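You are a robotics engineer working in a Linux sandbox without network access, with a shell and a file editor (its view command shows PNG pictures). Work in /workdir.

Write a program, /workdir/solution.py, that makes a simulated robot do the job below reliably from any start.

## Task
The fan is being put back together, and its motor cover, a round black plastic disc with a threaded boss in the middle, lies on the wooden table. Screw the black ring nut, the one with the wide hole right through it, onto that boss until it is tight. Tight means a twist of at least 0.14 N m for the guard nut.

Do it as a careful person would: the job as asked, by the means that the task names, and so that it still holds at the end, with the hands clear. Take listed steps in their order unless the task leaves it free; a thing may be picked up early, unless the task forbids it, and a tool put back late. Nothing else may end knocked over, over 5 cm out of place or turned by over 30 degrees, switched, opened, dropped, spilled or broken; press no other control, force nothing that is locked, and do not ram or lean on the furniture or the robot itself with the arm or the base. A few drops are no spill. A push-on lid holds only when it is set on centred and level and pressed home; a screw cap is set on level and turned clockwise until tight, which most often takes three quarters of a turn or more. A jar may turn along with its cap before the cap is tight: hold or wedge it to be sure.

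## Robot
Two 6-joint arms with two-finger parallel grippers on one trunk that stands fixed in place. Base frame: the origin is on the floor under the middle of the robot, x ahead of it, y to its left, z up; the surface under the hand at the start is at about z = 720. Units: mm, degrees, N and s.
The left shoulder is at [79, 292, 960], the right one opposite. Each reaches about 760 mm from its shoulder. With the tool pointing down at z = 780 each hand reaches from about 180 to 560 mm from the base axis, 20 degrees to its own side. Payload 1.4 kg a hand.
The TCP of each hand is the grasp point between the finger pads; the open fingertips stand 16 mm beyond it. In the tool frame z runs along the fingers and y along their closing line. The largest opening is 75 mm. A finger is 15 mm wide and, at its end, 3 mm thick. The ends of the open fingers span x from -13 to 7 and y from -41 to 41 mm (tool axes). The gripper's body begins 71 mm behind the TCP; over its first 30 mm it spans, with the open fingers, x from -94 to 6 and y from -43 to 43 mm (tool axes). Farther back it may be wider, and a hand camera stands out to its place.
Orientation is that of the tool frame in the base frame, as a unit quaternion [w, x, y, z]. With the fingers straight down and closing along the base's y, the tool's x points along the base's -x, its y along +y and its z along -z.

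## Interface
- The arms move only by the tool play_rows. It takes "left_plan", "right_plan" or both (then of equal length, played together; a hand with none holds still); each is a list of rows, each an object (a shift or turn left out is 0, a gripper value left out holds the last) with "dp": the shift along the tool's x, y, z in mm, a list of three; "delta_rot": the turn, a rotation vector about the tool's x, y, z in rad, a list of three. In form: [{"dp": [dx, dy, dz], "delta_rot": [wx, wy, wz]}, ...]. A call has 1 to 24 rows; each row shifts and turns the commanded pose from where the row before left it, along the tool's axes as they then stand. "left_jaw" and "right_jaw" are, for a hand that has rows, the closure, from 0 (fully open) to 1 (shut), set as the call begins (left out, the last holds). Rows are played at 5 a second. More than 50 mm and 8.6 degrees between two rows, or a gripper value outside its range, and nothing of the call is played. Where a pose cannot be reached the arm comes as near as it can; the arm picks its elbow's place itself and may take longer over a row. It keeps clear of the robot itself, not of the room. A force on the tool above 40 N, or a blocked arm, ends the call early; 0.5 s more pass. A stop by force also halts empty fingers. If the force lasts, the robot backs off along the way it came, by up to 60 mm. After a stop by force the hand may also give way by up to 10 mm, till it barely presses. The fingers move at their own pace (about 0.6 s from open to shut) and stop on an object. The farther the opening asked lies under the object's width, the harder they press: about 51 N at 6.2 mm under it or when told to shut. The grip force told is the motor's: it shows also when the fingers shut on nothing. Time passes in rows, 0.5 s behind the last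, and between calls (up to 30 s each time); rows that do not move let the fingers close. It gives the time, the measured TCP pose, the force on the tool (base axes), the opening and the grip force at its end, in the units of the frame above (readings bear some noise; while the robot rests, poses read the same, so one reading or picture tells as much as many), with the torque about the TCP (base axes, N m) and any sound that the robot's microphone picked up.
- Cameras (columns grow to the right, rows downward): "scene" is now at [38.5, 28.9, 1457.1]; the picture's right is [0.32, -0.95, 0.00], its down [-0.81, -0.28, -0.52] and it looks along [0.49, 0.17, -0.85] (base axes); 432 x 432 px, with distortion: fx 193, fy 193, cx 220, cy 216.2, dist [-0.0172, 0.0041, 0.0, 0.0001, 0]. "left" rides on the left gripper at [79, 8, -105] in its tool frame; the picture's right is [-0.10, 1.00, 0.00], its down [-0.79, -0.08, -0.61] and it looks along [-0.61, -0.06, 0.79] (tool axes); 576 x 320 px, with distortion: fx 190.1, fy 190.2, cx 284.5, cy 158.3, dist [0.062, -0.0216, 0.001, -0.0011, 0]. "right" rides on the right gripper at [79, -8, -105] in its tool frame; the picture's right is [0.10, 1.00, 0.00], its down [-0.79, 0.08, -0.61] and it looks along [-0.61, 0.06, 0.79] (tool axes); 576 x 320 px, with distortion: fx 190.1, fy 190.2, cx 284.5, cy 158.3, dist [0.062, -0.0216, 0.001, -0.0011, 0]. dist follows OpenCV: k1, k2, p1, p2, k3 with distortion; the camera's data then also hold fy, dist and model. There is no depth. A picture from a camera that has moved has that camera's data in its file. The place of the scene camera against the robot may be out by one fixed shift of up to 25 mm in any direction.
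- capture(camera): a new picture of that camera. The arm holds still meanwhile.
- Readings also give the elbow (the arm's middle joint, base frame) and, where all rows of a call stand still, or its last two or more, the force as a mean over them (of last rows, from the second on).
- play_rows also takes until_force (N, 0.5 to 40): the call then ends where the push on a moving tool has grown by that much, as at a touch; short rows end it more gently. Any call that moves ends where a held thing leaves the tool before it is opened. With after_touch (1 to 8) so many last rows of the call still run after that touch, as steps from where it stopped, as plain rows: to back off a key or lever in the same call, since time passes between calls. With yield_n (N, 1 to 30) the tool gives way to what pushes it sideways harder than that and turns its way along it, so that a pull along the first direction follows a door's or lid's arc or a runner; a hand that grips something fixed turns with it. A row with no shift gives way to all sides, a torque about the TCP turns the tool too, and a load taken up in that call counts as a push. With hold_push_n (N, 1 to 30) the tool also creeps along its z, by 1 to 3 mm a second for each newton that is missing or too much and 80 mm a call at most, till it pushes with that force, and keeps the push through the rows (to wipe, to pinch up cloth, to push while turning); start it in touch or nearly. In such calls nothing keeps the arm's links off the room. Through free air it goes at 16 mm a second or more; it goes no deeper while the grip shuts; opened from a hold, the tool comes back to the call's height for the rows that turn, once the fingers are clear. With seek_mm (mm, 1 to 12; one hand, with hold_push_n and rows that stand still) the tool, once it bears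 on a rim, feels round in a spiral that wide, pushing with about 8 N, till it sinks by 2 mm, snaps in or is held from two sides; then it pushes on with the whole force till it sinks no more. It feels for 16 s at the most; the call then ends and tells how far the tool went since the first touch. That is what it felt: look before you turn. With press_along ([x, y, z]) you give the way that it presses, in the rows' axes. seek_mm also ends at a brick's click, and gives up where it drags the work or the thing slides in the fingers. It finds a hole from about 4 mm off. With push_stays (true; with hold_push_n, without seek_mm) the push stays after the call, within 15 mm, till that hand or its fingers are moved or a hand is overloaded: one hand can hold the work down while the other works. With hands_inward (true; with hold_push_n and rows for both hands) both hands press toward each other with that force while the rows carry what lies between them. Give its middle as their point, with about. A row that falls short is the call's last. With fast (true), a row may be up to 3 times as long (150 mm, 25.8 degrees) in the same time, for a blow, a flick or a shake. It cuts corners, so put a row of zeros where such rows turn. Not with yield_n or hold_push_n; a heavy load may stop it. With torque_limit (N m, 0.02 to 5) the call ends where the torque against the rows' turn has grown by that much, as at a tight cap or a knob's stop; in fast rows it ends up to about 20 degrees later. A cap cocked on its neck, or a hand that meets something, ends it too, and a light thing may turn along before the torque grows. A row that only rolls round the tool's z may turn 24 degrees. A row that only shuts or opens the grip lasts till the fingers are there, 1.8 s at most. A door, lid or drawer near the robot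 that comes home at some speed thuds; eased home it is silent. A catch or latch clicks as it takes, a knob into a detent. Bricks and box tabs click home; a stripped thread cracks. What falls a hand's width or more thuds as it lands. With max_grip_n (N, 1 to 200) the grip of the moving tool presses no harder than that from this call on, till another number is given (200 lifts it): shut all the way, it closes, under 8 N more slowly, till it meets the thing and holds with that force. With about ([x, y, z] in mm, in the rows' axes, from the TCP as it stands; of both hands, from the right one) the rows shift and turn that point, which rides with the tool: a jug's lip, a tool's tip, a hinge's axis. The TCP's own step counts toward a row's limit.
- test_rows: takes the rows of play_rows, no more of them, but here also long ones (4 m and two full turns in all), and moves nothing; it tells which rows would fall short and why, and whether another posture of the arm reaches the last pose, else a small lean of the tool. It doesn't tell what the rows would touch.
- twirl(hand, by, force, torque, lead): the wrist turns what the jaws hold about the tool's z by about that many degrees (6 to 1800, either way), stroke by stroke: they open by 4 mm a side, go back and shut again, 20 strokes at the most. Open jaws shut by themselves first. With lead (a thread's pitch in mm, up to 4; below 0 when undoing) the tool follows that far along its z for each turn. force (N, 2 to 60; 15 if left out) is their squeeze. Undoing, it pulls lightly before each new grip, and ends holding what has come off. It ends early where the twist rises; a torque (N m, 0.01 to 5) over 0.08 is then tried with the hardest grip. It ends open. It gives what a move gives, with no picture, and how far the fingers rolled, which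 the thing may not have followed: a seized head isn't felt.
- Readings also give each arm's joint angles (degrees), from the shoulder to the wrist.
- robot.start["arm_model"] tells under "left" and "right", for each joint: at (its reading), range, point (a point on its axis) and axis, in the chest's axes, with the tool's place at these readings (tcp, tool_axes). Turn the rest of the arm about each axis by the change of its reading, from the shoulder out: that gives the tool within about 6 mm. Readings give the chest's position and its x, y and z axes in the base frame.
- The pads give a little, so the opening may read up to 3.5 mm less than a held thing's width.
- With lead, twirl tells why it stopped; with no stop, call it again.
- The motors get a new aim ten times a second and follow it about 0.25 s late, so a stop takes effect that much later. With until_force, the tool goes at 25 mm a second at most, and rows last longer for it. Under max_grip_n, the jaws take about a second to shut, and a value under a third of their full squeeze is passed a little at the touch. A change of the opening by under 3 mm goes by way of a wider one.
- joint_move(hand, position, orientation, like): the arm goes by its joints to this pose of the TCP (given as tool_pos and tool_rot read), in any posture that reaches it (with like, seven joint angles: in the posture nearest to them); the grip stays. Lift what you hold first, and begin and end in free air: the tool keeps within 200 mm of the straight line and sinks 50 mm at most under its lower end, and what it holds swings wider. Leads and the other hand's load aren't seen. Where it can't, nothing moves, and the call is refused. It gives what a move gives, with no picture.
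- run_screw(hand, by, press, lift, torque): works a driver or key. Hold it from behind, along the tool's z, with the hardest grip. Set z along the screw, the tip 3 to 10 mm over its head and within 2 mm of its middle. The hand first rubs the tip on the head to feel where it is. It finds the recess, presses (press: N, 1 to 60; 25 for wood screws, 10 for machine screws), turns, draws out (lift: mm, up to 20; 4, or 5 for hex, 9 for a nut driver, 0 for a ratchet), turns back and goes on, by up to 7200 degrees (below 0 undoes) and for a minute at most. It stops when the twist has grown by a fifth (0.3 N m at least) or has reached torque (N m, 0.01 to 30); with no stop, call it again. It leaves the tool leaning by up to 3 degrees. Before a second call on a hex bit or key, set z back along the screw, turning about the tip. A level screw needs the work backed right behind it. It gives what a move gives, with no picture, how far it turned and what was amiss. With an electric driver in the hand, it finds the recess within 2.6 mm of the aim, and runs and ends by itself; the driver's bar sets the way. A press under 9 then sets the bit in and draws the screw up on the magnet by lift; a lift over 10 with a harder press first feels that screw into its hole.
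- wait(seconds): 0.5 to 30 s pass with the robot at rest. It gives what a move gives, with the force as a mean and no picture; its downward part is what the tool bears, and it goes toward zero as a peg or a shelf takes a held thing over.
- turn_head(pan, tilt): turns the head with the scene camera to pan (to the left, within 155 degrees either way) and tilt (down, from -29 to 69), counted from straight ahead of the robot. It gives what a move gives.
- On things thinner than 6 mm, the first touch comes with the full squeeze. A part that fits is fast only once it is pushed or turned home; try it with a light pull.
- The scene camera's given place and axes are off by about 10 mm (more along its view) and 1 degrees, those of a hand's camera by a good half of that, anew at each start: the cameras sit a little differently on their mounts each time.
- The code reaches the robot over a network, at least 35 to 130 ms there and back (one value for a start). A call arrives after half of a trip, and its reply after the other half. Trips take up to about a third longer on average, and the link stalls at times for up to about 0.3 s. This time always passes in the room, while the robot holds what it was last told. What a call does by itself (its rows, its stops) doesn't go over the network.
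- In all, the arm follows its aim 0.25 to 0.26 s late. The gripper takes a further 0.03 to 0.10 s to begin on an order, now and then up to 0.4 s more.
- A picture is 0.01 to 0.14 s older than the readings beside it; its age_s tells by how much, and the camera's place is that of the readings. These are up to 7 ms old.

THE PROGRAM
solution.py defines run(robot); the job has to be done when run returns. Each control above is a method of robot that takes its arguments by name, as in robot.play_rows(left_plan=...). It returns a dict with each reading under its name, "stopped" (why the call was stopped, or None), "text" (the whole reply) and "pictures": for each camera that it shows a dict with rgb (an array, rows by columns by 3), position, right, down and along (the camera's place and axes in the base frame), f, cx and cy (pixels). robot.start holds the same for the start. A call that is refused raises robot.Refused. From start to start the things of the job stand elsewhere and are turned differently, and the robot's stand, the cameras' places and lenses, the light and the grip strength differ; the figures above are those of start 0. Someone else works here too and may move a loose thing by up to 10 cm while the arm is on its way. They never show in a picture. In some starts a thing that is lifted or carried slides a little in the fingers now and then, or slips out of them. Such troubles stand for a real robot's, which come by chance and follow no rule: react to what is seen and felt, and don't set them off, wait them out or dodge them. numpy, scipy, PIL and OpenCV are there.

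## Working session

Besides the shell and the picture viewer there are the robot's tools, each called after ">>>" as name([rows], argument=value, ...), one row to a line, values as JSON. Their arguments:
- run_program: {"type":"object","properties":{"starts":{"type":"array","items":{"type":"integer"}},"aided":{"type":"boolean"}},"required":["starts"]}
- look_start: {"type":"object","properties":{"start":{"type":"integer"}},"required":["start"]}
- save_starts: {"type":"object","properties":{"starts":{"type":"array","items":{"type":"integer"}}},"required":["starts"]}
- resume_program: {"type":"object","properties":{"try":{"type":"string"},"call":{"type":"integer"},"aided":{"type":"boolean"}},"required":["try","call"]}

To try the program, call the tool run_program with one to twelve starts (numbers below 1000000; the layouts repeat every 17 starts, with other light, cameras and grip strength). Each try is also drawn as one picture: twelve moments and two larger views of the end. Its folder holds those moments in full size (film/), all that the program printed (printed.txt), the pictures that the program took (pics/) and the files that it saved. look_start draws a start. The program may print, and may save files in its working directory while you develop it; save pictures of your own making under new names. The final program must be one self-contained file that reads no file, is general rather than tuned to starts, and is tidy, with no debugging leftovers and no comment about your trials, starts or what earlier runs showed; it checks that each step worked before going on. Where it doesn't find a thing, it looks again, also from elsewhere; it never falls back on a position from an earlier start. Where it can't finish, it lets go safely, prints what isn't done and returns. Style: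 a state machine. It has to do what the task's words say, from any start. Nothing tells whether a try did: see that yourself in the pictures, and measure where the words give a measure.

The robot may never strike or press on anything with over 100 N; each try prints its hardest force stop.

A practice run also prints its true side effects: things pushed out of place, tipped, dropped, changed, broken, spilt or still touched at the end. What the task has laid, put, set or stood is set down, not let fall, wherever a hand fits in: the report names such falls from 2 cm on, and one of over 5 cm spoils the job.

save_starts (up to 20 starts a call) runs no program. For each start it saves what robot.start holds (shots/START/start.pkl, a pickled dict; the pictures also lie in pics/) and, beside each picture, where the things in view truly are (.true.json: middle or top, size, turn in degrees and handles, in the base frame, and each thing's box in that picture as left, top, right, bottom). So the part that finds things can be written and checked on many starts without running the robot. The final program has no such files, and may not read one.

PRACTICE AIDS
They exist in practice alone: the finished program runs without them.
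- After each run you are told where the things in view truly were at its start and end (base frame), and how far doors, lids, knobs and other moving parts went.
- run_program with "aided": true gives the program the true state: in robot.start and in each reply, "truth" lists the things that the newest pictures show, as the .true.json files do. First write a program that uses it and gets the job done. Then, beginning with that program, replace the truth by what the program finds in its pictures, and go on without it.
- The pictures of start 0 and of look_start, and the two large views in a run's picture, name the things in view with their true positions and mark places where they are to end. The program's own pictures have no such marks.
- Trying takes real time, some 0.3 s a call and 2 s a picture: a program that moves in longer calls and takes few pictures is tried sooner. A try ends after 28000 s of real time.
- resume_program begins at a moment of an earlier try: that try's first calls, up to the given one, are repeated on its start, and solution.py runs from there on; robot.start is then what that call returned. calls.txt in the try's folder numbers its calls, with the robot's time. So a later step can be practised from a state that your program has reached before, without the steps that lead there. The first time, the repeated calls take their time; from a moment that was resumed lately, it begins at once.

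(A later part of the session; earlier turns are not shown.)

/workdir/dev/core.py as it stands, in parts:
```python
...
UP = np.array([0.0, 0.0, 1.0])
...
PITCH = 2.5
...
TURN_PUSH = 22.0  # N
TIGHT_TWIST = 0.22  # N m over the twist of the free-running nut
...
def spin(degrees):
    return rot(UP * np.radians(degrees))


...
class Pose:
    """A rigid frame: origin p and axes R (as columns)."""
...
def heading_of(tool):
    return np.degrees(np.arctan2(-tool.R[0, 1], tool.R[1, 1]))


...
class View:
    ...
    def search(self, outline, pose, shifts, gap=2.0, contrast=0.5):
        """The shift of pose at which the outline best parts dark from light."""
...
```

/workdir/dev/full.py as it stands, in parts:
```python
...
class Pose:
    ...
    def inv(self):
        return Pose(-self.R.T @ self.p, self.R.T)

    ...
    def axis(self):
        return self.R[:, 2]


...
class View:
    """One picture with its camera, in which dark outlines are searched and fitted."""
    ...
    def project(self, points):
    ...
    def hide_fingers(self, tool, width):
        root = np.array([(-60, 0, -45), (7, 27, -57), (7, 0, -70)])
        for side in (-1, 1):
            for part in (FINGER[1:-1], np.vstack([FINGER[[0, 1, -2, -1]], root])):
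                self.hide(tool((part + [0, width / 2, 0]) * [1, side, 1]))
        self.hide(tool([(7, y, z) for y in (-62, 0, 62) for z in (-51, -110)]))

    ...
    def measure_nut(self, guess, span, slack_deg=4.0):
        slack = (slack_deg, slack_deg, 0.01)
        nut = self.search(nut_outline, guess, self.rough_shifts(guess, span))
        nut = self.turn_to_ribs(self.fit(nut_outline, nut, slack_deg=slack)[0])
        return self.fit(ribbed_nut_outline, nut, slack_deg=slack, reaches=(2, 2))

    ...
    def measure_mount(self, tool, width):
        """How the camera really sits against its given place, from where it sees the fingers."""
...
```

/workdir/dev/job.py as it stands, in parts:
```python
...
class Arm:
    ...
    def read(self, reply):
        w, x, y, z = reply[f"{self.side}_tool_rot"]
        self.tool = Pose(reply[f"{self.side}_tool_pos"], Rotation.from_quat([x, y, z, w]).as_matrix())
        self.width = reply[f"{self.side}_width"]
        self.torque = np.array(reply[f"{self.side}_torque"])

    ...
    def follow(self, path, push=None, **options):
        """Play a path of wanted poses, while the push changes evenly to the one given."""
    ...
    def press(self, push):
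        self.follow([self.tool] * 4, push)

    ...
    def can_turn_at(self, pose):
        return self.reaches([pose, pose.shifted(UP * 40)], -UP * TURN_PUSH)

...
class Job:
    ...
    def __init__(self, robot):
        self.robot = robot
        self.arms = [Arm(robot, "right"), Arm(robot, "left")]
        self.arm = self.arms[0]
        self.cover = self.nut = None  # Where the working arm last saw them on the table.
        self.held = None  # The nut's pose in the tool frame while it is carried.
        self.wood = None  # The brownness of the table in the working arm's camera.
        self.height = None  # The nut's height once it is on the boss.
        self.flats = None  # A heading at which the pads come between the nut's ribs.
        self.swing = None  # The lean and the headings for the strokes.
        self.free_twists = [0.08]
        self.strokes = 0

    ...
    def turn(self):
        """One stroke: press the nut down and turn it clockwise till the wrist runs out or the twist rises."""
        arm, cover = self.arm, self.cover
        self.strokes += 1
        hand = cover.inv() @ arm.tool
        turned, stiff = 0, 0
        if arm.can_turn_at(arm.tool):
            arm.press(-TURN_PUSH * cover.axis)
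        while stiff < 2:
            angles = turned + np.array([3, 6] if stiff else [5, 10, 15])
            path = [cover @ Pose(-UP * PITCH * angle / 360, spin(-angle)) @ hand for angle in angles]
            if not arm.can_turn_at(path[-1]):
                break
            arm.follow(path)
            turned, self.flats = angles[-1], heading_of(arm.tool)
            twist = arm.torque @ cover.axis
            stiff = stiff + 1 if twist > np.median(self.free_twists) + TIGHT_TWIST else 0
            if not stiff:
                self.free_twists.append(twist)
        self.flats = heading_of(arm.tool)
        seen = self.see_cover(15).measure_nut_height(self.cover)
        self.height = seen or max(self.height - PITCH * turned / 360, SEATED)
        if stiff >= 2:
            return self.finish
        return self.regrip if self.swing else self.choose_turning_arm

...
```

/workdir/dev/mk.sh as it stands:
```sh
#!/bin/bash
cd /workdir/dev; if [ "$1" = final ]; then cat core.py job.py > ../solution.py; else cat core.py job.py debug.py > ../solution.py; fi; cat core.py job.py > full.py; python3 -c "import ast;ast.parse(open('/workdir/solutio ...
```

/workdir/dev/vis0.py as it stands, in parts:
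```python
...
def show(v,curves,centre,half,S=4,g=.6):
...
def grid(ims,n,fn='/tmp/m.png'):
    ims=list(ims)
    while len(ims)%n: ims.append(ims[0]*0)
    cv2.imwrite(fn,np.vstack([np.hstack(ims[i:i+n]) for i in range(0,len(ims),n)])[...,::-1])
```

```bash
cd /workdir; grep -v '^ *$' runs/012_start0/printed.txt | awk 'NR<=78' | cut -c1-200; echo ...; grep -v '^ *$' runs/012_start0/printed.txt | tail -22| cut -c1-200
```

```text
== survey right 0.0 cpu 0
   #1 mv r 1.1 [ 300.8 -300.3  949. ] hd -0 e [ 0.8 -0.2 -1. ] [ 0.   0.3 -0.2] F [5.2, 1.7, 1.5] Tz -0.08 w 74.9
   #2 mv l 2.1 [303.3 300.6 949.6] hd 0 e [ 3.1  0.6 -0.4] [ 0.5 -0.3  0.1] F [4.1, -1.1, 2.6] Tz 0.09 w 74.9
   spot [345.   0. 720.]
   spot [555. -30. 720.]
== inspect_parts right 3.4 cpu 1
   #6 mv r 5.3 [343.5   1.  828.3] hd 47 e [-1.5  0.9  3.3] [ 0.6 -0.3  0.1] F [-5.3, -4.2, 0.2] Tz 0.03 w 74.9
   mount [-2.1 -6.8 -1.1] [-0.3  0.   0. ] 0.96
   #7 cover [325.8   6.9 721.7] [ 0.2 -1.8] h-0 s1.00 v0.86 GRIP [ 17.   -3.  106.6] TRUE [530 -35 728] y-45 t0 [328  -1 736] y-25 t0
   #9 mv r 7.0 [556.7 -30.  831.1] hd 29 e [ 1.6 -0.1  6.1] [ 0.3 -0.7  0.1] F [-13.1, -6.2, -1.3] Tz -0.02 w 74.9
   #10 nut [530.4 -28.6 722.9] [-1.2 -1.8] h17 s0.79 v0.89 grip [ 25.9 -12.5 107.3] lean 23.9 roll -1.0 TRUE [530 -35 728] y-45 t0 [328  -1 736] y-25 t0
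== pick right 7.0 cpu 1
   free right 14 [-60.9 159.1]
   #35 mv r 10.9 [528.1 -29.4 775.4] hd 17 e [-1.2  0.7  0.5] [ 0.   0.  -0.1] F [-6.6, -3.8, 1.3] Tz 0.04 w 74.9
   #36 nut [528.7 -28.4 722. ] [-0.9 -2. ] h16 s0.87 v1.00 grip [ 0.3  0.5 53.2] lean 14.3 roll -0.3 TRUE [530 -35 728] y-45 t0 [328  -1 736] y-25 t0
   #37 mv r 12.4 [527.9 -28.9 752.9] hd 16 e [-0.4  0.6 -1. ] [-0.  -0.1  0.2] F [1.3, 0.6, 1.0] Tz 0.05 w 74.9
   #38 nut [528.4 -29.1 721.7] [-0.8 -1.7] h16 s0.85 v1.00 grip [-0.4  0.8 30.7] lean 14.2 roll 0.2 TRUE [530 -35 728] y-45 t0 [328  -1 736] y-25 t0
   #39 mv r 13.9 [528.9 -29.7 744. ] hd 16 e [ 0.7 -0.1  2.2] [ 0.3 -0.3  0.1] F [-0.2, -0.3, 1.3] Tz 0.02 w 74.9
   #40 nut [528.8 -30.5 721.6] [-0.9 -1.8] h16 s0.85 v1.00 grip [ 0.5  1.1 22.1] lean 14.3 roll 0.1 TRUE [530 -35 728] y-45 t0 [328  -1 736] y-25 t0
   #41 mv r 15.4 [528.7 -31.9 730.1] hd 16 e [ 0.1 -1.1 -0.5] [-0.3  0.3 -0.3] F [-0.4, -0.8, 1.8] Tz 0.0 w 74.9
   #42 nut [529.6 -32.1 721.3] [-0.8 -1.8] h16 s0.92 v1.00 grip [-0.9  0.3  8.6] lean 13.6 roll -0.2 TRUE [530 -35 728] y-45 t0 [328  -1 736] y-25 t0
   #43 mv r 17.3 [528.7 -31.4 730. ] hd 16 e [ 0.1 -0.6 -0.6] [-0.1  0.2 -0. ] F [-0.7, -0.7, 2.7] Tz 0.0 w 58.9
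   #44 mv r 18.7 [529.1 -32.1 755.9] hd 16 e [ 0.5 -1.3 -1.7] [ 0.1  0.  -0. ] F [5.2, 3.8, -2.2] Tz -0.04 w 59.0
   #45 nut [530.2 -31.5 747.1] [-1.3 -2.4] h16 s1.00 v0.86 grip [-1.1 -0.   8.5] lean 13.3 roll -0.4 TRUE [530 -35 752] y-45 t0 [328  -1 736] y-25 t0
== carry right 18.7 cpu 1
   free right 13 [-60.9 159.1]
   #69 mv r 22.6 [412.7 -11.  764.4] hd 50 e [-1.   1.3 -1.9] [-0.3  0.3  0.4] F [4.6, 3.6, -2.8] Tz -0.02 w 58.8
   #70 cover [325.9   4.  722.7] [ 0.3 -2.2] h-0 s0.90 v0.65 NUT [ 87.4 -13.2  34.1] [0.3 0.7] h50 TRUE [416 -17 762] y-11 t1 [328  -1 736] y-25 t0
   #71 mv r 24.0 [387.2 -10.4 772.7] hd 49 e [-0.2  0.2  0.3] [ 0.2 -0.  -0.2] F [3.3, 2.5, -0.3] Tz 0.04 w 58.8
   #72 cover [325.4   5.  722.6] [ 0.1 -2.3] h-0 s0.96 v0.62 NUT [ 62.4 -13.3  42. ] [ 0.2 -0.1] h49 TRUE [391 -16 770] y-12 t1 [328  -1 736] y-25 t0
   #73 mv r 25.9 [324.4   1.8 772.7] hd 49 e [-0.3 -0.4 -0.3] [-0.   0.1 -0.2] F [1.6, 3.1, -2.0] Tz -0.01 w 58.8
   #74 cover [324.3   7.6 722.3] [ 0.  -2.1] h-0 s1.00 v0.71 NUT [ 1.  -3.4 41.7] [ 0.  -0.1] h49 TRUE [329  -5 770] y-12 t0 [328  -1 736] y-25 t0
== set_on right 25.9 cpu 2
   #75 mv r 27.2 [324.5   5.2 771.8] hd 49 e [0.8 0.2 2.1] [ 0.3 -0.2  0.3] F [-2.5, -4.0, 0.7] Tz 0.05 w 58.8
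   #76 cover [323.8   7.7 721.9] [ 0.2 -2. ] h-0 s1.00 v0.71 NUT [ 1.5 -0.2 41.5] [-0.3 -0.4] h49 TRUE [330  -1 769] y-12 t0 [328  -1 736] y-25 t0
   #77 mv r 28.5 [323.7   6.6 766. ] hd 49 e [ 0.5  1.4 -0.3] [-0.  -0.1 -0.2] F [-2.3, -3.4, 0.4] Tz 0.07 w 58.8
   #78 cover [323.7   7.6 721.7] [ 0.2 -2.1] h-0 s1.00 v0.71 NUT [ 0.7  1.3 35.8] [-0.1  0.1] h49 TRUE [329   0 764] y-12 t1 [328  -1 736] y-25 t0
   #79 mv r 29.8 [322.6   4.9 763.9] hd 49 e [-0.6 -0.3  0.7] [-0.1 -0.  -0.2] F [-0.2, -0.5, 2.1] Tz 0.02 w 58.8
   #80 cover [323.4   7.3 721.7] [ 0.2 -2.1] h-0 s1.00 v0.70 NUT [-0.6 -0.2 33.4] [0.  0.2] h49 TRUE [328  -1 761] y-12 t1 [328  -1 736] y-25 t0
   #81 mv r 31.1 [323.5   4.6 761.2] hd 49 e [ 0.6 -0.4  1. ] [ 0.1 -0.1  0.1] F [0.3, -0.2, 1.9] Tz -0.03 w 58.8
   #82 cover [324.3   6.5 721.6] [ 0.3 -2.1] h-0 s1.00 v0.70 NUT [-0.3  0.1 30.9] [-0.1 -0. ] h49 TRUE [328  -1 759] y-12 t0 [328  -1 736] y-25 t0
   #83 mv r 32.4 [323.2   2.6 754.4] hd 49 e [-0.5 -1.6 -2.6] [-0.4  0.3 -0. ] F [-1.4, -0.7, 2.0] Tz -0.02 w 58.8
   #84 cover [324.    4.8 721.7] [ 0.3 -2.2] h-0 s0.99 v0.69 NUT [-0.  -0.5 24.2] [0.3 0.4] h49 TRUE [327  -3 752] y-12 t1 [327  -2 736] y-25 t0
== turn right 32.4 cpu 2
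   #86 mv r 34.2 [320.7   1.6 749.2] hd 49 e [-2.7 -0.6 -5.1] [-0.1  0.6  0.3] F [-0.1, 0.2, 20.1] Tz -0.05 w 58.8
   #88 mv r 35.7 [320.6   1.6 749. ] hd 34 e [-2.4 -0.8 -5.2] [-0.5  0.7  0.5] F [-2.7, -2.4, 20.2] Tz 0.1 w 58.8
   #90 mv r 37.1 [320.3   2.  749. ] hd 19 e [-2.5 -0.7 -5.1] [-0.3  0.6  0.5] F [-1.3, -1.1, 20.6] Tz 0.1 w 58.8
   #92 mv r 38.6 [319.9   2.7 748.8] hd 4 e [-2.6 -0.4 -5.2] [-0.3  0.9  0.2] F [-3.1, -1.9, 20.5] Tz 0.04 w 58.8
   #94 mv r 40.1 [319.5   3.4 748.9] hd -11 e [-3.  -0.1 -5.1] [-0.1  0.8  0.2] F [-0.8, -1.4, 20.4] Tz 0.04 w 58.8
   #96 mv r 41.6 [319.8   3.7 748.6] hd -26 e [-2.8 -0.2 -5.3] [-0.   0.9  0.1] F [-2.1, -2.0, 19.9] Tz 0.05 w 58.8
   #98 mv r 43.1 [319.5   4.1 748.4] hd -41 e [-3.2 -0.2 -5.4] [0.  0.8 0. ] F [-2.4, -3.8, 18.8] Tz 0.02 w 58.8
   #100 mv r 44.6 [319.9   4.2 748.2] hd -56 e [-3.  -0.4 -5.5] [0.1 0.8 0.1] F [-4.2, -4.3, 19.2] Tz 0.01 w 58.8
   #101 cover [319.9   4.  718.4] [ 0.4 -1.6] h-0 s1.00 v0.70 GRIP [-0.8  1.1 29.6] TRUE [327  -3 749] y-117 t0 [327  -3 736] y-25 t0
   height 20.75 TRUE [327  -3 749] y-117 t0 [327  -3 736] y-25 t0
== choose_turning_arm right 44.6 cpu 2
   free right 14 [-60.5 119.5]
   #125 mv r 48.3 [320.2   6.1 751. ] hd -56 e [0.8 1.8 3. ] [ 0.2 -0.2 -0. ] F [-3.0, -2.9, 3.0] Tz 0.01 w 58.8
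   #126 mv r 50.6 [320.6   6.5 751.4] hd -56 e [1.2 2.2 3.4] [ 0.3 -0.2 -0. ] F [0.9, 0.2, 0.7] Tz 0.03 w 74.7
   #127 mv r 52.0 [320.2   3.6 778.9] hd -56 e [0.6 0.2 0.9] [0.2 0.  0. ] F [0.5, 0.1, -2.2] Tz 0.02 w 74.7
== regrip right 52.0 cpu 2
   #128 mv r 56.4 [318.7   0.1 776.2] hd 64 e [-1.7 -2.2 -0.9] [-0.4  0.4 -0.2] F [0.9, 1.4, -2.4] Tz -0.05 w 74.7
   #129 cover [323.9   5.8 722.1] [ 0.1 -2.3] h-0 s1.00 v0.71 GRIP [-5.4 -3.7 53.9] TRUE [327  -3 749] y-117 t0 [327  -3 736] y-25 t0
   #130 mv r 57.7 [323.8   4.2 769.2] hd 64 e [-0.2  0.4 -0.6] [-0.2 -0.2  0.1] F [-1.7, -0.6, 1.5] Tz -0.04 w 74.7
   #131 mv r 58.9 [326.    7.4 763. ] hd 64 e [2.  3.1 2.2] [ 0.6 -0.3  0. ] F [-0.4, 0.8, 1.7] Tz -0.02 w 74.7
   #132 cover [323.8   4.7 721.5] [ 0.2 -2.3] h-0 s0.99 v0.67 GRIP [ 1.8  3.7 40.8] TRUE [327  -3 749] y-117 t0 [327  -3 736] y-25 t0
   #133 mv r 60.2 [323.9   3.7 751.1] hd 64 e [-0.   0.3 -0.1] [ 0.   0.1 -0.1] F [-1.3, 0.4, 1.9] Tz -0.01 w 74.7
   #134 mv r 62.0 [323.8   2.9 750.9] hd 64 e [-0.  -0.6 -0.3] [0.1 0.1 0.3] F [0.5, 1.8, 2.6] Tz -0.04 w 58.8
   #135 cover [324.1   4.5 721.7] [ 0.2 -2.4] h-0 s0.99 v0.74 GRIP [-0.2 -0.8 29. ] TRUE [327  -3 749] y-117 t0 [327  -3 736] y-25 t0
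== turn right 62.0 cpu 2
   #137 mv r 63.8 [320.9   1.2 747.4] hd 65 e [-3.  -1.3 -3.3] [-0.2  0.4  0.6] F [1.1, 2.4, 23.0] Tz -0.05 w 58.8
   #139 mv r 65.3 [321.4   1.9 747.9] hd 50 e [-2.3 -0.7 -2.6] [-0.2  0.2  0.8] F [-0.7, 0.3, 22.4] Tz 0.08 w 58.8
   #141 mv r 66.8 [321.    2.1 747.6] hd 35 e [-2.5 -0.6 -2.8] [-0.4  0.1  0.6] F [-1.5, -1.0, 21.9] Tz 0.11 w 58.8
   #143 mv r 68.3 [320.8   2.3 747.4] hd 20 e [-2.6 -0.6 -3. ] [-0.5  0.2  0.9] F [0.1, 0.2, 22.8] Tz 0.08 w 58.8
   #145 mv r 69.8 [320.5   2.7 747.4] hd 5 e [-2.9 -0.4 -2.9] [-0.4  0.2  0.8] F [-1.0, -1.5, 21.7] Tz 0.05 w 58.8
   #147 mv r 71.2 [320.1   3.1 747.3] hd -10 e [-3.3 -0.2 -2.8] [-0.4  0.4  1. ] F [-1.2, -1.2, 21.5] Tz 0.08 w 58.8
   #149 mv r 72.7 [320.    3.5 747.1] hd -25 e [-3.4 -0.1 -2.9] [-0.4  0.3  1.3] F [-0.5, 1.4, 20.7] Tz 0.08 w 58.8
   #151 mv r 74.2 [319.8   4.  746.6] hd -40 e [-3.7  0.3 -3.4] [-0.4  0.4  1.1] F [-1.0, -1.5, 20.9] Tz 0.1 w 58.8
   #153 mv r 75.7 [320.    4.4 746.6] hd -55 e [-3.6  0.5 -3.3] [-0.4  0.4  1.2] F [-0.3, -0.3, 21.3] Tz 0.08 w 58.8
...
   #313 mv r 234.7 [326.3   6.1 748.4] hd 67 e [2.4 1.8 2.3] [ 0.6 -0.4 -0. ] F [-0.2, -0.6, 1.9] Tz -0.03 w 74.8
   #314 mv r 236.5 [325.8   6.3 748. ] hd 67 e [1.9 2.  1.9] [ 0.4 -0.3 -0. ] F [-0.1, -0.9, 2.4] Tz 0.01 w 59.0
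   #315 cover [324.8   4.5 721.5] [ 0.1 -2.4] h-0 s0.98 v0.76 GRIP [ 1.   2.4 26.2] TRUE [328  -3 744] y-113 t0 [328  -3 736] y-25 t0
== turn right 236.5 cpu 4
   #317 mv r 238.3 [324.    5.7 745.5] hd 67 e [-1.8 -0.2 -2.2] [0.1 0.4 0.2] F [0.6, -0.2, 20.7] Tz 0.0 w 59.0
   #319 mv r 239.8 [324.5   5.  745.3] hd 53 e [-1.9 -0.6 -2.3] [-0.   0.2  0.5] F [0.6, 0.6, 20.7] Tz 0.06 w 59.0
   #321 mv r 241.2 [324.7   4.2 744.9] hd 38 e [-2.1 -0.9 -2.5] [-0.3  0.4  0.5] F [-2.9, -2.5, 20.6] Tz 0.08 w 59.0
   #323 mv r 242.7 [324.8   3.7 744.5] hd 22 e [-2.4 -0.7 -2.8] [-0.4  0.7  0.4] F [-2.3, -2.3, 22.4] Tz 0.06 w 59.0
   #325 mv r 244.2 [324.8   3.2 744.4] hd 8 e [-2.6 -0.6 -2.8] [-0.3  0.5  1. ] F [-0.9, -1.3, 22.4] Tz 0.15 w 59.0
   #327 mv r 245.7 [325.    2.7 744.1] hd -6 e [-2.3 -0.4 -3. ] [-0.4  0.7  1.6] F [-1.3, -1.5, 21.3] Tz 0.28 w 59.0
   #329 mv r 247.2 [324.8   2.8 743.8] hd -19 e [-2.4  0.3 -3.2] [-0.6  0.5  4.3] F [-0.7, -2.2, 21.9] Tz 0.78 w 58.9
   #331 mv r 248.5 [325.1   3.5 743.8] hd -24 e [-2.1  1.2 -3.1] [-0.5  0.2  5.1] F [-0.9, -1.4, 21.1] Tz 0.85 w 58.9
   #332 cover [322.3   5.4 718.5] [ 0.3 -1.8] h-0 s1.00 v0.76 GRIP [ 2.3 -1.1 25.3] TRUE [329  -1 743] y158 t0 [329  -1 736] y-36 t0
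   height 15.0 TRUE [329  -1 743] y158 t0 [329  -1 736] y-36 t0
== finish right 248.5 cpu 4
   #333 mv r 250.4 [325.9   5.9 746.6] hd -23 e [1.2 2.3 2.8] [ 0.2 -0.2  0.6] F [-2.2, -2.5, 2.6] Tz -0.03 w 58.9
   #334 mv r 253.1 [326.7   5.4 747.2] hd -23 e [1.9 1.8 3.4] [ 0.1 -0.3  0.5] F [-0.2, 0.1, -0.1] Tz 0.03 w 74.9
   #335 mv r 254.7 [324.6   1.5 771.8] hd -24 e [-0.3 -1.  -2. ] [-0.2  0.2  0.3] F [-0.9, -0.7, -1.4] Tz -0.06 w 74.9
   #336 mv r 256.3 [324.8   1.2 812. ] hd -24 e [ 0.2 -0.3  0.2] [ 0.1 -0.1 -0.1] F [-0.4, 0.2, -2.4] Tz -0.01 w 74.9
   #338 mv r 257.4 [322.3   3.6 827.1] hd -24 e [-0.2  1.4  2.1] [ 0.1 -0.1 -0. ] F [0.0, -0.9, -1.6] Tz 0.05 w 74.9
   #339 mv r 258.7 [ 303.  -300.4  949. ] hd 0 e [ 2.9 -0.2 -1. ] [-0.5 -0.1  0.1] F [4.4, 1.8, 1.5] Tz -0.02 w 74.9
Done: the nut is screwed down tight on the cover.
```

```bash
cd /workdir/dev; python3 - <<'E'
s=open('job.py').read()
a=s.index("        turned, stiff = 0, 0\n"); b=s.index("        self.flats = heading_of(arm.tool)\n        seen")
s=s[:a]+'''        turned, twist, stiff = 0, 0, 0
        if arm.can_turn_at(arm.tool):
            arm.press(-TURN_PUSH * cover.axis)
        while stiff < 2:
            angles = turned + np.array([1, 2] if stiff else [3, 6] if twist > TIGHT_TWIST / 4 else [5, 10, 15])
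            path = [cover @ Pose(-UP * PITCH * angle / 360, spin(-angle)) @ hand for angle in angles]
            if not arm.can_turn_at(path[-1]):
                break
            arm.follow(path)
            turned = angles[-1]
            self.twists.append(arm.torque @ cover.axis)
            twist = self.twists[-1] - np.median(self.twists)
            stiff = stiff + 1 if twist > TIGHT_TWIST else 0
'''+s[b:]
s=s.replace("self.free_twists = [0.08]","self.twists = [0.08] * 4")
open('job.py','w').write(s)
E
./mk.sh; cat > sm.py <<'E'
import sys,glob,re
for d in sorted(glob.glob('/workdir/runs/%s_start*'%sys.argv[1]),key=lambda d:int(d.split('start')[1])):
    L=[l.rstrip() for l in open(d+'/printed.txt') if l.strip()]
    out=[];n=0;tz=[];cur=''
    for l in L:
        if l.startswith('=='):
            if cur=='set_on': out[-1]+='(%d)'%n
            w=l.split();cur=w[1];n=0
            out.append({'regrip':'r','turn':'T','choose_turning_arm':'cta','inspect_parts':'ins','survey':'sv','pick':'pick-'+w[2][0]}.get(cur,cur))
        elif ' mv ' in l:
            n+=1
            if cur=='turn': tz.append(float(re.search(r'Tz (\S+)',l)[1]))
        elif not l.startswith('  '): out.append('\n      <'+l[:150]+'>')
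        elif '!!' in l and 'sound' in l: out.append('{'+l.strip()[3:120]+'}')
    hs=[l.split()[1] for l in L if l.startswith('   height')]
    s=int(d.split('start')[1])
    print(s,'L%d'%(s%17),' '.join(out).replace('r T','rT'),'tz',tz[-4:],'h',hs[:1],hs[-1:],'mount',[l.split()[-1] for l in L if l.startswith('   mount')][:5])
E
```

```text
(no output)
```

>>> run_program(starts=[1,2,3,4,5,6,7,8,9,13], aided=true)

```text
start 1: the program ran to its end; ended at 463 s after 912 calls; force stops 0; side effects: none; picture: runs/013_start1/film.png
truly, at the start (base frame, mm): motor cover middle [267.0, 42.0, 736.0], turned 91.0 degrees; grease brush middle [343.0, 272.0, 724.0], turned -45.0 degrees; guard nut middle [566.0, -71.0, 728.0], turned -45.0 degrees; spinner nut middle [481.0, 226.0, 733.0], turned -45.0 degrees; steel parts dish middle [537.0, 141.0, 733.0], turned -45.0 degrees; small oil cup middle [297.0, 368.0, 734.0], turned -45.0 degrees; rim ring clip middle [360.0, 479.0, 727.0], turned to 80.0 degrees (shut 0.0, open 80.0)
truly, at the end (base frame, mm): motor cover middle [262.0, 35.0, 736.0], turned 149.0 degrees; small oil cup middle [297.0, 368.0, 734.0], turned -45.0 degrees; grease brush middle [343.0, 272.0, 724.0], turned -45.0 degrees; rim ring clip middle [360.0, 479.0, 727.0], turned to 80.0 degrees (shut 0.0, open 80.0); spinner nut middle [481.0, 226.0, 733.0], turned -45.0 degrees; guard nut middle [262.0, 35.0, 743.0], turned -74.0 degrees; steel parts dish middle [537.0, 141.0, 733.0], turned -45.0 degrees; left table drawer middle [322.0, 120.0, 611.0], slid to 0.0 (shut 0.0, open 300.0)
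truly, parts that move: rim ring clip turns from 0 (shut) to 80 (open) degrees: 80 at the start, 80 to 80 on the way, 80 at the end; left table drawer slides from 0 (shut) to 300 (open) mm: 0 at the start, 0 to 0 on the way, 0 at the end

start 2: the program ran to its end; ended at 75 s after 149 calls; force stops 0; side effects: none; picture: runs/013_start2/film.png
truly, at the start (base frame, mm): motor cover middle [547.0, 146.0, 736.0], turned -1.0 degrees; guard nut middle [550.0, -150.0, 728.0], turned -90.0 degrees; right table drawer middle [512.0, -298.0, 611.0], slid to 0.0 (shut 0.0, open 300.0); steel parts dish middle [680.0, 20.0, 733.0], turned -90.0 degrees; small oil cup middle [670.0, 350.0, 734.0], turned -90.0 degrees; grease brush middle [634.0, 250.0, 724.0], turned -90.0 degrees
truly, at the end (base frame, mm): motor cover middle [547.0, 146.0, 736.0], turned -1.0 degrees; guard nut middle [543.0, -89.0, 728.0], turned -127.0 degrees; right table drawer middle [512.0, -298.0, 611.0], slid to 0.0 (shut 0.0, open 300.0); grease brush middle [634.0, 250.0, 724.0], turned -90.0 degrees; left table drawer middle [512.0, 157.0, 611.0], slid to 0.0 (shut 0.0, open 300.0); small oil cup middle [670.0, 350.0, 734.0], turned -90.0 degrees
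truly, parts that move: right table drawer slides from 0 (shut) to 300 (open) mm: 0 at the start, 0 to 0 on the way, 0 at the end; left table drawer slides from 0 (shut) to 300 (open) mm: 0 at the start, 0 to 0 on the way, 0 at the end

start 3: the program ran to its end; ended at 127 s after 382 calls; force stops 0; side effects: none; picture: runs/013_start3/film.png
truly, at the start (base frame, mm): motor cover middle [339.0, 87.0, 736.0], turned 156.0 degrees; guard nut middle [566.0, -71.0, 728.0], turned -45.0 degrees; grease brush middle [343.0, 272.0, 724.0], turned -45.0 degrees; spinner nut middle [481.0, 226.0, 733.0], turned -45.0 degrees; small oil cup middle [297.0, 368.0, 734.0], turned -45.0 degrees; steel parts dish middle [537.0, 141.0, 733.0], turned -45.0 degrees; right table drawer middle [643.0, -202.0, 611.0], slid to 0.0 (shut 0.0, open 300.0); rim ring clip middle [360.0, 479.0, 727.0], turned to 80.0 degrees (shut 0.0, open 80.0)
truly, at the end (base frame, mm): motor cover middle [339.0, 87.0, 736.0], turned 156.0 degrees; small oil cup middle [297.0, 368.0, 734.0], turned -45.0 degrees; grease brush middle [343.0, 272.0, 724.0], turned -45.0 degrees; rim ring clip middle [360.0, 479.0, 727.0], turned to 80.0 degrees (shut 0.0, open 80.0); spinner nut middle [481.0, 226.0, 733.0], turned -45.0 degrees; steel parts dish middle [537.0, 141.0, 733.0], turned -45.0 degrees; left table drawer middle [322.0, 120.0, 611.0], slid to 0.0 (shut 0.0, open 300.0); guard nut middle [566.0, -71.0, 728.0], turned -45.0 degrees
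truly, parts that move: right table drawer slides from 0 (shut) to 300 (open) mm: 0 at the start, 0 to 0 on the way, 0 at the end; rim ring clip turns from 0 (shut) to 80 (open) degrees: 80 at the start, 80 to 80 on the way, 80 at the end; left table drawer slides from 0 (shut) to 300 (open) mm: 0 at the start, 0 to 0 on the way, 0 at the end

start 4: the program ran to its end; ended at 286 s after 369 calls; force stops 0; side effects: none; picture: runs/013_start4/film.png
truly, at the start (base frame, mm): motor cover middle [305.0, -11.0, 736.0], turned 63.0 degrees; grease brush middle [343.0, 272.0, 724.0], turned -45.0 degrees; spinner nut middle [481.0, 226.0, 733.0], turned -45.0 degrees; small oil cup middle [297.0, 368.0, 734.0], turned -45.0 degrees; guard nut middle [566.0, -71.0, 728.0], turned -45.0 degrees; steel parts dish middle [537.0, 141.0, 733.0], turned -45.0 degrees; left table drawer middle [322.0, 120.0, 611.0], slid to 0.0 (shut 0.0, open 300.0)
truly, at the end (base frame, mm): motor cover middle [302.0, -17.0, 736.0], turned 58.0 degrees; small oil cup middle [297.0, 368.0, 734.0], turned -45.0 degrees; grease brush middle [343.0, 272.0, 724.0], turned -45.0 degrees; rim ring clip middle [360.0, 479.0, 727.0], turned to 80.0 degrees (shut 0.0, open 80.0); spinner nut middle [481.0, 226.0, 733.0], turned -45.0 degrees; guard nut middle [302.0, -17.0, 743.0], turned -158.0 degrees; steel parts dish middle [537.0, 141.0, 733.0], turned -45.0 degrees; left table drawer middle [322.0, 120.0, 611.0], slid to 0.0 (shut 0.0, open 300.0)
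truly, parts that move: left table drawer slides from 0 (shut) to 300 (open) mm: 0 at the start, 0 to 0 on the way, 0 at the end; rim ring clip turns from 0 (shut) to 80 (open) degrees: 80 at the start, 80 to 80 on the way, 80 at the end; right table drawer slides from 0 (shut) to 300 (open) mm: 0 at the start, 0 to 0 on the way, 0 at the end

start 5: the program ran to its end; ended at 250 s after 343 calls; force stops 0; side effects: none; picture: runs/013_start5/film.png
truly, at the start (base frame, mm): motor cover middle [383.0, -40.0, 736.0], turned -73.0 degrees; guard nut middle [566.0, -71.0, 728.0], turned -45.0 degrees; grease brush middle [343.0, 272.0, 724.0], turned -45.0 degrees; spinner nut middle [481.0, 226.0, 733.0], turned -45.0 degrees; right table drawer middle [643.0, -202.0, 611.0], slid to 0.0 (shut 0.0, open 300.0); small oil cup middle [297.0, 368.0, 734.0], turned -45.0 degrees; steel parts dish middle [537.0, 141.0, 733.0], turned -45.0 degrees
truly, at the end (base frame, mm): motor cover middle [382.0, -38.0, 736.0], turned -75.0 degrees; small oil cup middle [297.0, 368.0, 734.0], turned -45.0 degrees; grease brush middle [343.0, 272.0, 724.0], turned -45.0 degrees; spinner nut middle [481.0, 226.0, 733.0], turned -45.0 degrees; rim ring clip middle [360.0, 479.0, 727.0], turned to 80.0 degrees (shut 0.0, open 80.0); guard nut middle [382.0, -38.0, 743.0], turned 167.0 degrees; steel parts dish middle [537.0, 141.0, 733.0], turned -45.0 degrees; left table drawer middle [322.0, 120.0, 611.0], slid to 0.0 (shut 0.0, open 300.0)
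truly, parts that move: right table drawer slides from 0 (shut) to 300 (open) mm: 0 at the start, 0 to 0 on the way, 0 at the end; rim ring clip turns from 0 (shut) to 80 (open) degrees: 80 at the start, 80 to 80 on the way, 80 at the end; left table drawer slides from 0 (shut) to 300 (open) mm: 0 at the start, 0 to 0 on the way, 0 at the end

start 6: the program ran to its end; ended at 233 s after 331 calls; force stops 0; side effects: none; picture: runs/013_start6/film.png
truly, at the start (base frame, mm): motor cover middle [469.0, 85.0, 736.0], turned 132.0 degrees; grease brush middle [342.0, 343.0, 724.0], turned -45.0 degrees; spinner nut middle [481.0, 297.0, 733.0], turned -45.0 degrees; steel parts dish middle [537.0, 212.0, 733.0], turned -45.0 degrees; left table drawer middle [322.0, 191.0, 611.0], slid to 0.0 (shut 0.0, open 300.0); small oil cup middle [297.0, 439.0, 734.0], turned -45.0 degrees; guard nut middle [566.0, 0.0, 728.0], turned -45.0 degrees; rim ring clip middle [360.0, 550.0, 727.0], turned to 80.0 degrees (shut 0.0, open 80.0)
truly, at the end (base frame, mm): motor cover middle [474.0, 81.0, 736.0], turned 131.0 degrees; grease brush middle [342.0, 343.0, 724.0], turned -45.0 degrees; small oil cup middle [297.0, 439.0, 734.0], turned -45.0 degrees; spinner nut middle [481.0, 297.0, 733.0], turned -45.0 degrees; steel parts dish middle [537.0, 212.0, 733.0], turned -45.0 degrees; guard nut middle [474.0, 81.0, 743.0], turned 154.0 degrees; left table drawer middle [322.0, 191.0, 611.0], slid to 0.0 (shut 0.0, open 300.0)
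truly, parts that move: left table drawer slides from 0 (shut) to 300 (open) mm: 0 at the start, 0 to 0 on the way, 0 at the end; rim ring clip turns from 0 (shut) to 80 (open) degrees: 80 at the start, 80 to 80 on the way, 80 at the end; right table drawer slides from 0 (shut) to 300 (open) mm: 0 at the start, 0 to 0 on the way, 0 at the end

start 7: the program ran to its end; ended at 255 s after 341 calls; force stops 0; side effects: none; picture: runs/013_start7/film.png
truly, at the start (base frame, mm): motor cover middle [320.0, 26.0, 736.0], turned 132.0 degrees; grease brush middle [343.0, 272.0, 724.0], turned -45.0 degrees; spinner nut middle [481.0, 226.0, 733.0], turned -45.0 degrees; steel parts dish middle [537.0, 141.0, 733.0], turned -45.0 degrees; small oil cup middle [297.0, 368.0, 734.0], turned -45.0 degrees; left table drawer middle [322.0, 120.0, 611.0], slid to 0.0 (shut 0.0, open 300.0); guard nut middle [566.0, -71.0, 728.0], turned -45.0 degrees; rim ring clip middle [360.0, 479.0, 727.0], turned to 80.0 degrees (shut 0.0, open 80.0); right table drawer middle [643.0, -202.0, 611.0], slid to 0.0 (shut 0.0, open 300.0)
truly, at the end (base frame, mm): motor cover middle [318.0, 21.0, 736.0], turned 126.0 degrees; small oil cup middle [297.0, 368.0, 734.0], turned -45.0 degrees; grease brush middle [343.0, 272.0, 724.0], turned -45.0 degrees; rim ring clip middle [360.0, 479.0, 727.0], turned to 80.0 degrees (shut 0.0, open 80.0); spinner nut middle [481.0, 226.0, 733.0], turned -45.0 degrees; guard nut middle [318.0, 21.0, 743.0], turned -155.0 degrees; steel parts dish middle [537.0, 141.0, 733.0], turned -45.0 degrees; left table drawer middle [322.0, 120.0, 611.0], slid to 0.0 (shut 0.0, open 300.0)
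truly, parts that move: left table drawer slides from 0 (shut) to 300 (open) mm: 0 at the start, 0 to 0 on the way, 0 at the end; rim ring clip turns from 0 (shut) to 80 (open) degrees: 80 at the start, 80 to 80 on the way, 80 at the end; right table drawer slides from 0 (shut) to 300 (open) mm: 0 at the start, 0 to 0 on the way, 0 at the end

start 8: the program ran to its end; ended at 260 s after 350 calls; force stops 0; side effects: none; picture: runs/013_start8/film.png
truly, at the start (base frame, mm): motor cover middle [425.0, 30.0, 736.0], turned 19.0 degrees; grease brush middle [343.0, 272.0, 724.0], turned -45.0 degrees; spinner nut middle [481.0, 226.0, 733.0], turned -45.0 degrees; guard nut middle [566.0, -71.0, 728.0], turned -45.0 degrees; steel parts dish middle [537.0, 141.0, 733.0], turned -45.0 degrees; small oil cup middle [297.0, 368.0, 734.0], turned -45.0 degrees; left table drawer middle [322.0, 120.0, 611.0], slid to 0.0 (shut 0.0, open 300.0); right table drawer middle [643.0, -202.0, 611.0], slid to 0.0 (shut 0.0, open 300.0); rim ring clip middle [360.0, 479.0, 727.0], turned to 80.0 degrees (shut 0.0, open 80.0)
truly, at the end (base frame, mm): motor cover middle [424.0, 32.0, 736.0], turned 16.0 degrees; small oil cup middle [297.0, 368.0, 734.0], turned -45.0 degrees; grease brush middle [343.0, 272.0, 724.0], turned -45.0 degrees; spinner nut middle [481.0, 226.0, 733.0], turned -45.0 degrees; rim ring clip middle [360.0, 479.0, 727.0], turned to 80.0 degrees (shut 0.0, open 80.0); guard nut middle [424.0, 32.0, 743.0], turned 170.0 degrees; steel parts dish middle [537.0, 141.0, 733.0], turned -45.0 degrees; left table drawer middle [322.0, 120.0, 611.0], slid to 0.0 (shut 0.0, open 300.0)
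truly, parts that move: left table drawer slides from 0 (shut) to 300 (open) mm: 0 at the start, 0 to 0 on the way, 0 at the end; right table drawer slides from 0 (shut) to 300 (open) mm: 0 at the start, 0 to 0 on the way, 0 at the end; rim ring clip turns from 0 (shut) to 80 (open) degrees: 80 at the start, 80 to 80 on the way, 80 at the end

start 9: the program ran to its end; ended at 260 s after 348 calls; force stops 0; side effects: none; picture: runs/013_start9/film.png
truly, at the start (base frame, mm): motor cover middle [362.0, -61.0, 736.0], turned 129.0 degrees; grease brush middle [343.0, 272.0, 724.0], turned -45.0 degrees; spinner nut middle [481.0, 226.0, 733.0], turned -45.0 degrees; left table drawer middle [322.0, 120.0, 611.0], slid to 0.0 (shut 0.0, open 300.0); steel parts dish middle [537.0, 141.0, 733.0], turned -45.0 degrees; guard nut middle [566.0, -71.0, 728.0], turned -45.0 degrees; small oil cup middle [297.0, 368.0, 734.0], turned -45.0 degrees
truly, at the end (base frame, mm): motor cover middle [357.0, -57.0, 736.0], turned 122.0 degrees; small oil cup middle [297.0, 368.0, 734.0], turned -45.0 degrees; grease brush middle [343.0, 272.0, 724.0], turned -45.0 degrees; spinner nut middle [481.0, 226.0, 733.0], turned -45.0 degrees; rim ring clip middle [360.0, 479.0, 727.0], turned to 80.0 degrees (shut 0.0, open 80.0); guard nut middle [357.0, -57.0, 743.0], turned 140.0 degrees; steel parts dish middle [537.0, 141.0, 733.0], turned -45.0 degrees; left table drawer middle [322.0, 120.0, 611.0], slid to 0.0 (shut 0.0, open 300.0)
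truly, parts that move: left table drawer slides from 0 (shut) to 300 (open) mm: 0 at the start, 0 to 0 on the way, 0 at the end; rim ring clip turns from 0 (shut) to 80 (open) degrees: 80 at the start, 80 to 80 on the way, 80 at the end; right table drawer slides from 0 (shut) to 300 (open) mm: 0 at the start, 0 to 0 on the way, 0 at the end

start 13: the program ran to its end; ended at 124 s after 362 calls; force stops 0; side effects: none; picture: runs/013_start13/film.png
truly, at the start (base frame, mm): motor cover middle [370.0, 90.0, 736.0], turned 56.0 degrees; grease brush middle [378.0, 236.0, 724.0], turned -45.0 degrees; spinner nut middle [516.0, 191.0, 733.0], turned -45.0 degrees; steel parts dish middle [573.0, 106.0, 733.0], turned -45.0 degrees; small oil cup middle [332.0, 332.0, 734.0], turned -45.0 degrees; left table drawer middle [357.0, 85.0, 611.0], slid to 0.0 (shut 0.0, open 300.0); guard nut middle [601.0, -106.0, 728.0], turned -45.0 degrees; rim ring clip middle [396.0, 444.0, 727.0], turned to 80.0 degrees (shut 0.0, open 80.0)
truly, at the end (base frame, mm): motor cover middle [370.0, 90.0, 736.0], turned 56.0 degrees; small oil cup middle [332.0, 332.0, 734.0], turned -45.0 degrees; grease brush middle [378.0, 236.0, 724.0], turned -45.0 degrees; rim ring clip middle [396.0, 444.0, 727.0], turned to 80.0 degrees (shut 0.0, open 80.0); spinner nut middle [516.0, 191.0, 733.0], turned -45.0 degrees; steel parts dish middle [573.0, 106.0, 733.0], turned -45.0 degrees; left table drawer middle [357.0, 85.0, 611.0], slid to 0.0 (shut 0.0, open 300.0); guard nut middle [601.0, -106.0, 728.0], turned -45.0 degrees
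truly, parts that move: left table drawer slides from 0 (shut) to 300 (open) mm: 0 at the start, 0 to 0 on the way, 0 at the end; rim ring clip turns from 0 (shut) to 80 (open) degrees: 80 at the start, 80 to 80 on the way, 80 at the end
```

```bash
cd /workdir; sed -i "s/out.append('\\\\n      <'+l\[:150\]+'>')/out.append('<'+l.replace('Setback in ','')[:70]+'>')/" dev/sm.py; python3 dev/sm.py 013 | cut -c1-520; for s in 2 3 13; do echo "--- $s"; grep -E " nut |cover|Setback|!!" runs/013_start$s/printed.txt | head -8 | cut -c1-150; done
```

```text
1 L1 sv ins pick-r carry set_on(15) T cta rT rT rT rT rT rT rT rT rT rT rT rT rT rT rT rT rT rT rT rT finish <Done: the nut is screwed down tight on the cover.> tz [0.27, 0.16, 0.42, 0.49] h ['20.75'] ['14.5'] mount ['0.96']
2 L2 sv ins pick-r carry hand_on put_down <hand_on: there is no free place to put the nut down> recover put_down <recover: there is no free place to put the nut down> recover put_down <recover: there is no free place to put the nut down> recover put_down <recover: there is no free place to put the nut down> recover put_down <recover: there is no free place to put the nut down> recover put_down <recover: there is no free place to put the nut down> recover put_down <recover: there is no free place to put the nut down
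3 L3 sv ins pick-r <pick: the nut is not where it was expected> recover sv ins pick-r <pick: the nut is not where it was expected> recover sv ins pick-r <pick: the nut is not where it was expected> recover sv ins pick-r <pick: the nut is not where it was expected> recover sv ins pick-r <pick: the nut is not where it was expected> recover sv ins pick-r <pick: the nut is not where it was expected> recover sv ins pick-r <pick: the nut is not where it was expected> recover sv ins pick-r <pick: the nut is not where it w
4 L4 sv ins pick-r carry set_on(7) T cta rT rT rT rT rT rT rT rT finish <Done: the nut is screwed down tight on the cover.> tz [0.27, 0.28, 0.45, 0.44] h ['20.75'] ['15.5'] mount ['1.00']
5 L5 sv ins pick-r carry set_on(6) T cta rT rT rT rT rT rT rT finish <Done: the nut is screwed down tight on the cover.> tz [0.25, 0.28, 0.32, 0.49] h ['20.5'] ['15.0'] mount ['0.92', '1.00']
6 L6 sv ins pick-l carry set_on(6) T cta rT rT rT rT rT rT finish <Done: the nut is screwed down tight on the cover.> tz [0.29, 0.3, 0.4, 0.45] h ['20.5'] ['15.25'] mount ['1.00']
7 L7 sv ins pick-r carry set_on(7) T cta rT rT rT rT rT rT finish <Done: the nut is screwed down tight on the cover.> tz [0.31, 0.29, 0.51, 0.46] h ['20.75'] ['15.25'] mount ['1.00']
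8 L8 sv ins pick-r carry set_on(8) T cta rT rT rT rT rT rT rT finish <Done: the nut is screwed down tight on the cover.> tz [0.21, 0.25, 0.39, 0.42] h ['20.25'] ['14.75'] mount ['0.88', '0.98']
9 L9 sv ins pick-r carry set_on(7) T cta rT rT rT rT rT rT rT finish <Done: the nut is screwed down tight on the cover.> tz [0.3, 0.27, 0.47, 0.4] h ['20.5'] ['15.0'] mount ['0.97']
13 L13 sv ins pick-r <pick: the nut is not where it was expected> recover sv ins pick-r <pick: the nut is not where it was expected> recover sv ins pick-r <pick: the nut is not where it was expected> recover sv ins pick-r <pick: the nut is not where it was expected> recover sv ins pick-r <pick: the nut is not where it was expected> recover sv ins pick-r <pick: the nut is not where it was expected> recover sv ins pick-r <pick: the nut is not where it was expected> recover sv ins pick-r <pick: the nut is not where it
--- 2
   #7 nut [ 551.1 -152.9  721.3] [0.3 1.6] h-26 s0.74 v1.00 grip [  2.1  20.9 107.7] lean 14.5 roll 1.4 TRUE [ 550 -150  728] y-90 t0 [547 146 736] y-
   #15 nut [ 550.4 -152.   720.6] [1.2 1.5] h-26 s0.73 v1.00 grip [-0.8  0.1 51.5] lean 14.6 roll -0.5 TRUE [ 550 -150  728] y-90 t0 [547 146 736] y-1
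   #17 nut [ 550.9 -152.2  720.5] [1.  1.2] h-25 s0.75 v1.00 grip [ 1.7 -1.2 34.5] lean 14.2 roll -0.3 TRUE [ 550 -150  728] y-90 t0 [547 146 736] y-1
   #19 nut [ 550.8 -151.4  720.2] [0.4 1.3] h-26 s0.73 v1.00 grip [-2.8 -0.8 18.9] lean 12.8 roll 0.6 TRUE [ 550 -150  728] y-90 t0 [547 146 736] y-1 
   #21 nut [ 550.5 -149.1  720.1] [0.7 1. ] h-26 s0.75 v1.00 grip [-1.3 -2.   8.1] lean 13.8 roll -0.5 TRUE [ 550 -150  728] y-90 t0 [547 146 736] y-1
   #24 nut [ 551.5 -150.   744.7] [0.  0.9] h-26 s1.00 v0.88 grip [-1.6 -0.1  8.4] lean 13.2 roll -0.3 TRUE [ 550 -151  752] y-90 t0 [547 146 736] y-1
Setback in hand_on: there is no free place to put the nut down
== recover right 22.7 cpu 3
--- 3
   #7 cover [344.   63.3 716. ] [1.3 4.1] h0 s1.00 v1.00 GRIP [-22.    5.2 112.4] TRUE [566 -71 728] y-45 t0 [339  87 736] y156 t0
   #10 nut [529.5 -92.2 692.1] [6.4 4.1] h16 s0.84 v1.00 grip [ -7.1  -2.3 130.6] lean 20.5 roll 1.2 TRUE [566 -71 728] y-45 t0 [339  87 736] y156 t0
   #36 nut [536.3 -87.7 694.4] [9.5 4.7] h26 s0.14 v1.00 grip [-10.   -2.4  49.2] lean 23.4 roll -0.3 TRUE [566 -71 728] y-45 t0 [339  87 736] y156 t0
Setback in pick: the nut is not where it was expected
== recover right 10.5 cpu 1
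   #45 cover [343.1  63.8 715.7] [1.5 4. ] h0 s1.00 v1.00 GRIP [-19.4   3.2 112.4] TRUE [566 -71 728] y-45 t0 [339  87 736] y156 t0
   #48 nut [528.3 -93.4 692.4] [7.  3.9] h16 s0.83 v1.00 grip [ -4.4  -2.9 127. ] lean 20.6 roll 0.8 TRUE [566 -71 728] y-45 t0 [339  87 736] y156 t0
   #74 nut [533.6 -89.8 699.5] [13.5  0.7] h17 s0.14 v1.00 grip [-9.5  1.3 44.3] lean 25.5 roll -4.9 TRUE [566 -71 728] y-45 t0 [339  87 736] y156 t0
--- 13
   #7 cover [369.1  76.  719.9] [2.5 1.4] h0 s1.00 v1.00 GRIP [ -8.3  -3.6 108.9] TRUE [ 601 -106  728] y-45 t0 [370  90 736] y56 t0
   #10 nut [ 568.5 -104.5  698.7] [ 6.7 -0.2] h11 s0.82 v1.00 grip [ -2.3 -33.9 125.3] lean 25.9 roll -2.4 TRUE [ 601 -106  728] y-45 t0 [370  90 736]
   #34 nut [572.3 -88.6 692. ] [ 8.6 -2.8] h13 s0.17 v1.00 grip [ -7.8 -12.3  59.2] lean 26.5 roll -2.9 TRUE [ 601 -106  728] y-45 t0 [370  90 736] y5
Setback in pick: the nut is not where it was expected
== recover right 10.1 cpu 1
   #43 cover [368.8  75.7 719.7] [2.7 1.4] h0 s1.00 v1.00 GRIP [ -9.1  -4.9 107.6] TRUE [ 601 -106  728] y-45 t0 [370  90 736] y56 t0
   #46 nut [ 568.8 -106.2  698.6] [ 6.6 -0. ] h11 s0.82 v1.00 grip [ -2.9 -31.8 122.3] lean 25.4 roll -2.0 TRUE [ 601 -106  728] y-45 t0 [370  90 736]
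   #70 nut [572.2 -94.9 691.8] [ 9.2 -1.7] h12 s0.16 v1.00 grip [-9.3 -9.6 58.9] lean 27.4 roll -2.3 TRUE [ 601 -106  728] y-45 t0 [370  90 736] y56 t
```

```bash
cd /workdir/dev; cat > lg.py <<'E'
from full import *
import pickle,re
from vis0 import show,grid
np.set_printoptions(precision=2,suppress=True,linewidth=190)
def load(run):
    """pictures by call number: dict n -> (side, picture, tool, width, truth); mounts by side"""
    d='/workdir/runs/'+run; log=pickle.load(open(d+'/log.pkl','rb'))
    nums=[0]+[int(re.match(r'\s*(\d+)',l)[1]) for l in open(d+'/calls.txt') if re.match(r'\s*\d+',l) and 'test_rows' not in l]
    nums=nums[-len(log):] if len(nums)>len(log) else nums
    out={}
    for n,(name,kw,o) in zip(nums,log):
        if 'right_tool_pos' in o: last=o
        if name=='capture':
            s=kw['camera']; T=w=None
            if s!='scene':
                q=last[s+'_tool_rot']; T=Pose(last[s+'_tool_pos'],Rotation.from_quat(q[1:]+q[:1]).as_matrix()); w=last[s+'_width']
            out[n]=(s,o['pictures'][s],T,w,{t['name']:t for t in o.get('truth',[]) or []})
    mounts={'scene':(Pose(),1)}
    for n,(s,p,T,w,t) in out.items():
        if mounts.get(s,(0,0))[1]<.93 and w>70:
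            m=View(p).measure_mount(T,w)
            if m[1]>mounts.get(s,(0,0))[1]: mounts[s]=m
    def view(n):
        s,p,T,w,t=out[n]; v=View(p,mounts[s][0])
        if T: v.hide_fingers(T,w)
        v.tool,v.truth=T,t; return v
    view.out=out
    return view
def ov(v,P,outline=ribbed_nut_outline,col=(255,0,0)): return (v.project(P(outline(P.inv()(v.camera.p))[0])),col)
def fp(P): return '%s %s h%.0f' % (P.p, np.degrees(P.axis[:2]), heading_of(P))
E
head -4 ../runs/013_start3/calls.txt | cut -c1-150; cat > t1.py <<'E'
from lg import *
ims=[]
for run,ns,g in(('013_start3',(10,36),[529.5,-92,692]),('013_start13',(10,34),[568,-104,698]),('013_start2',(7,15),[551,-152,721])):
    L=load(run)
    for n in ns:
        v=L(n); P,s,vi=v.measure_nut(Pose(g),45); print(run,n,fp(P),s,vi)
        h=32 if n<11 else 64
        ims.append(show(v,[ov(v,P)],v.project(P([0,0,8])),h,256//h,.7))
grid(ims[::2]+ims[1::2],3)
E
python3 t1.py
```

```text
1 1.1 s joint_move
2 2.2 s joint_move
3 3.3 s turn_head
4 3.4 s capture
013_start3 10 [531.86 -94.36 693.69] [6.13 3.85] h16 0.8407079646017699 1.0
013_start3 36 [566.44 -79.46 713.94] [3.33 3.78] h16 0.8526315789473684 1.0
013_start13 10 [ 567.53 -103.61  698.25] [ 6.75 -0.11] h11 0.8173913043478261 1.0
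013_start13 34 [ 597.3  -106.49  715.5 ] [3.16 0.09] h11 0.8241758241758241 1.0
013_start2 7 [ 551.18 -153.45  721.21] [0.28 1.63] h-26 0.7394957983193278 1.0
013_start2 15 [ 550.62 -152.5   720.53] [1.15 1.42] h-26 0.7339449541284404 1.0
```

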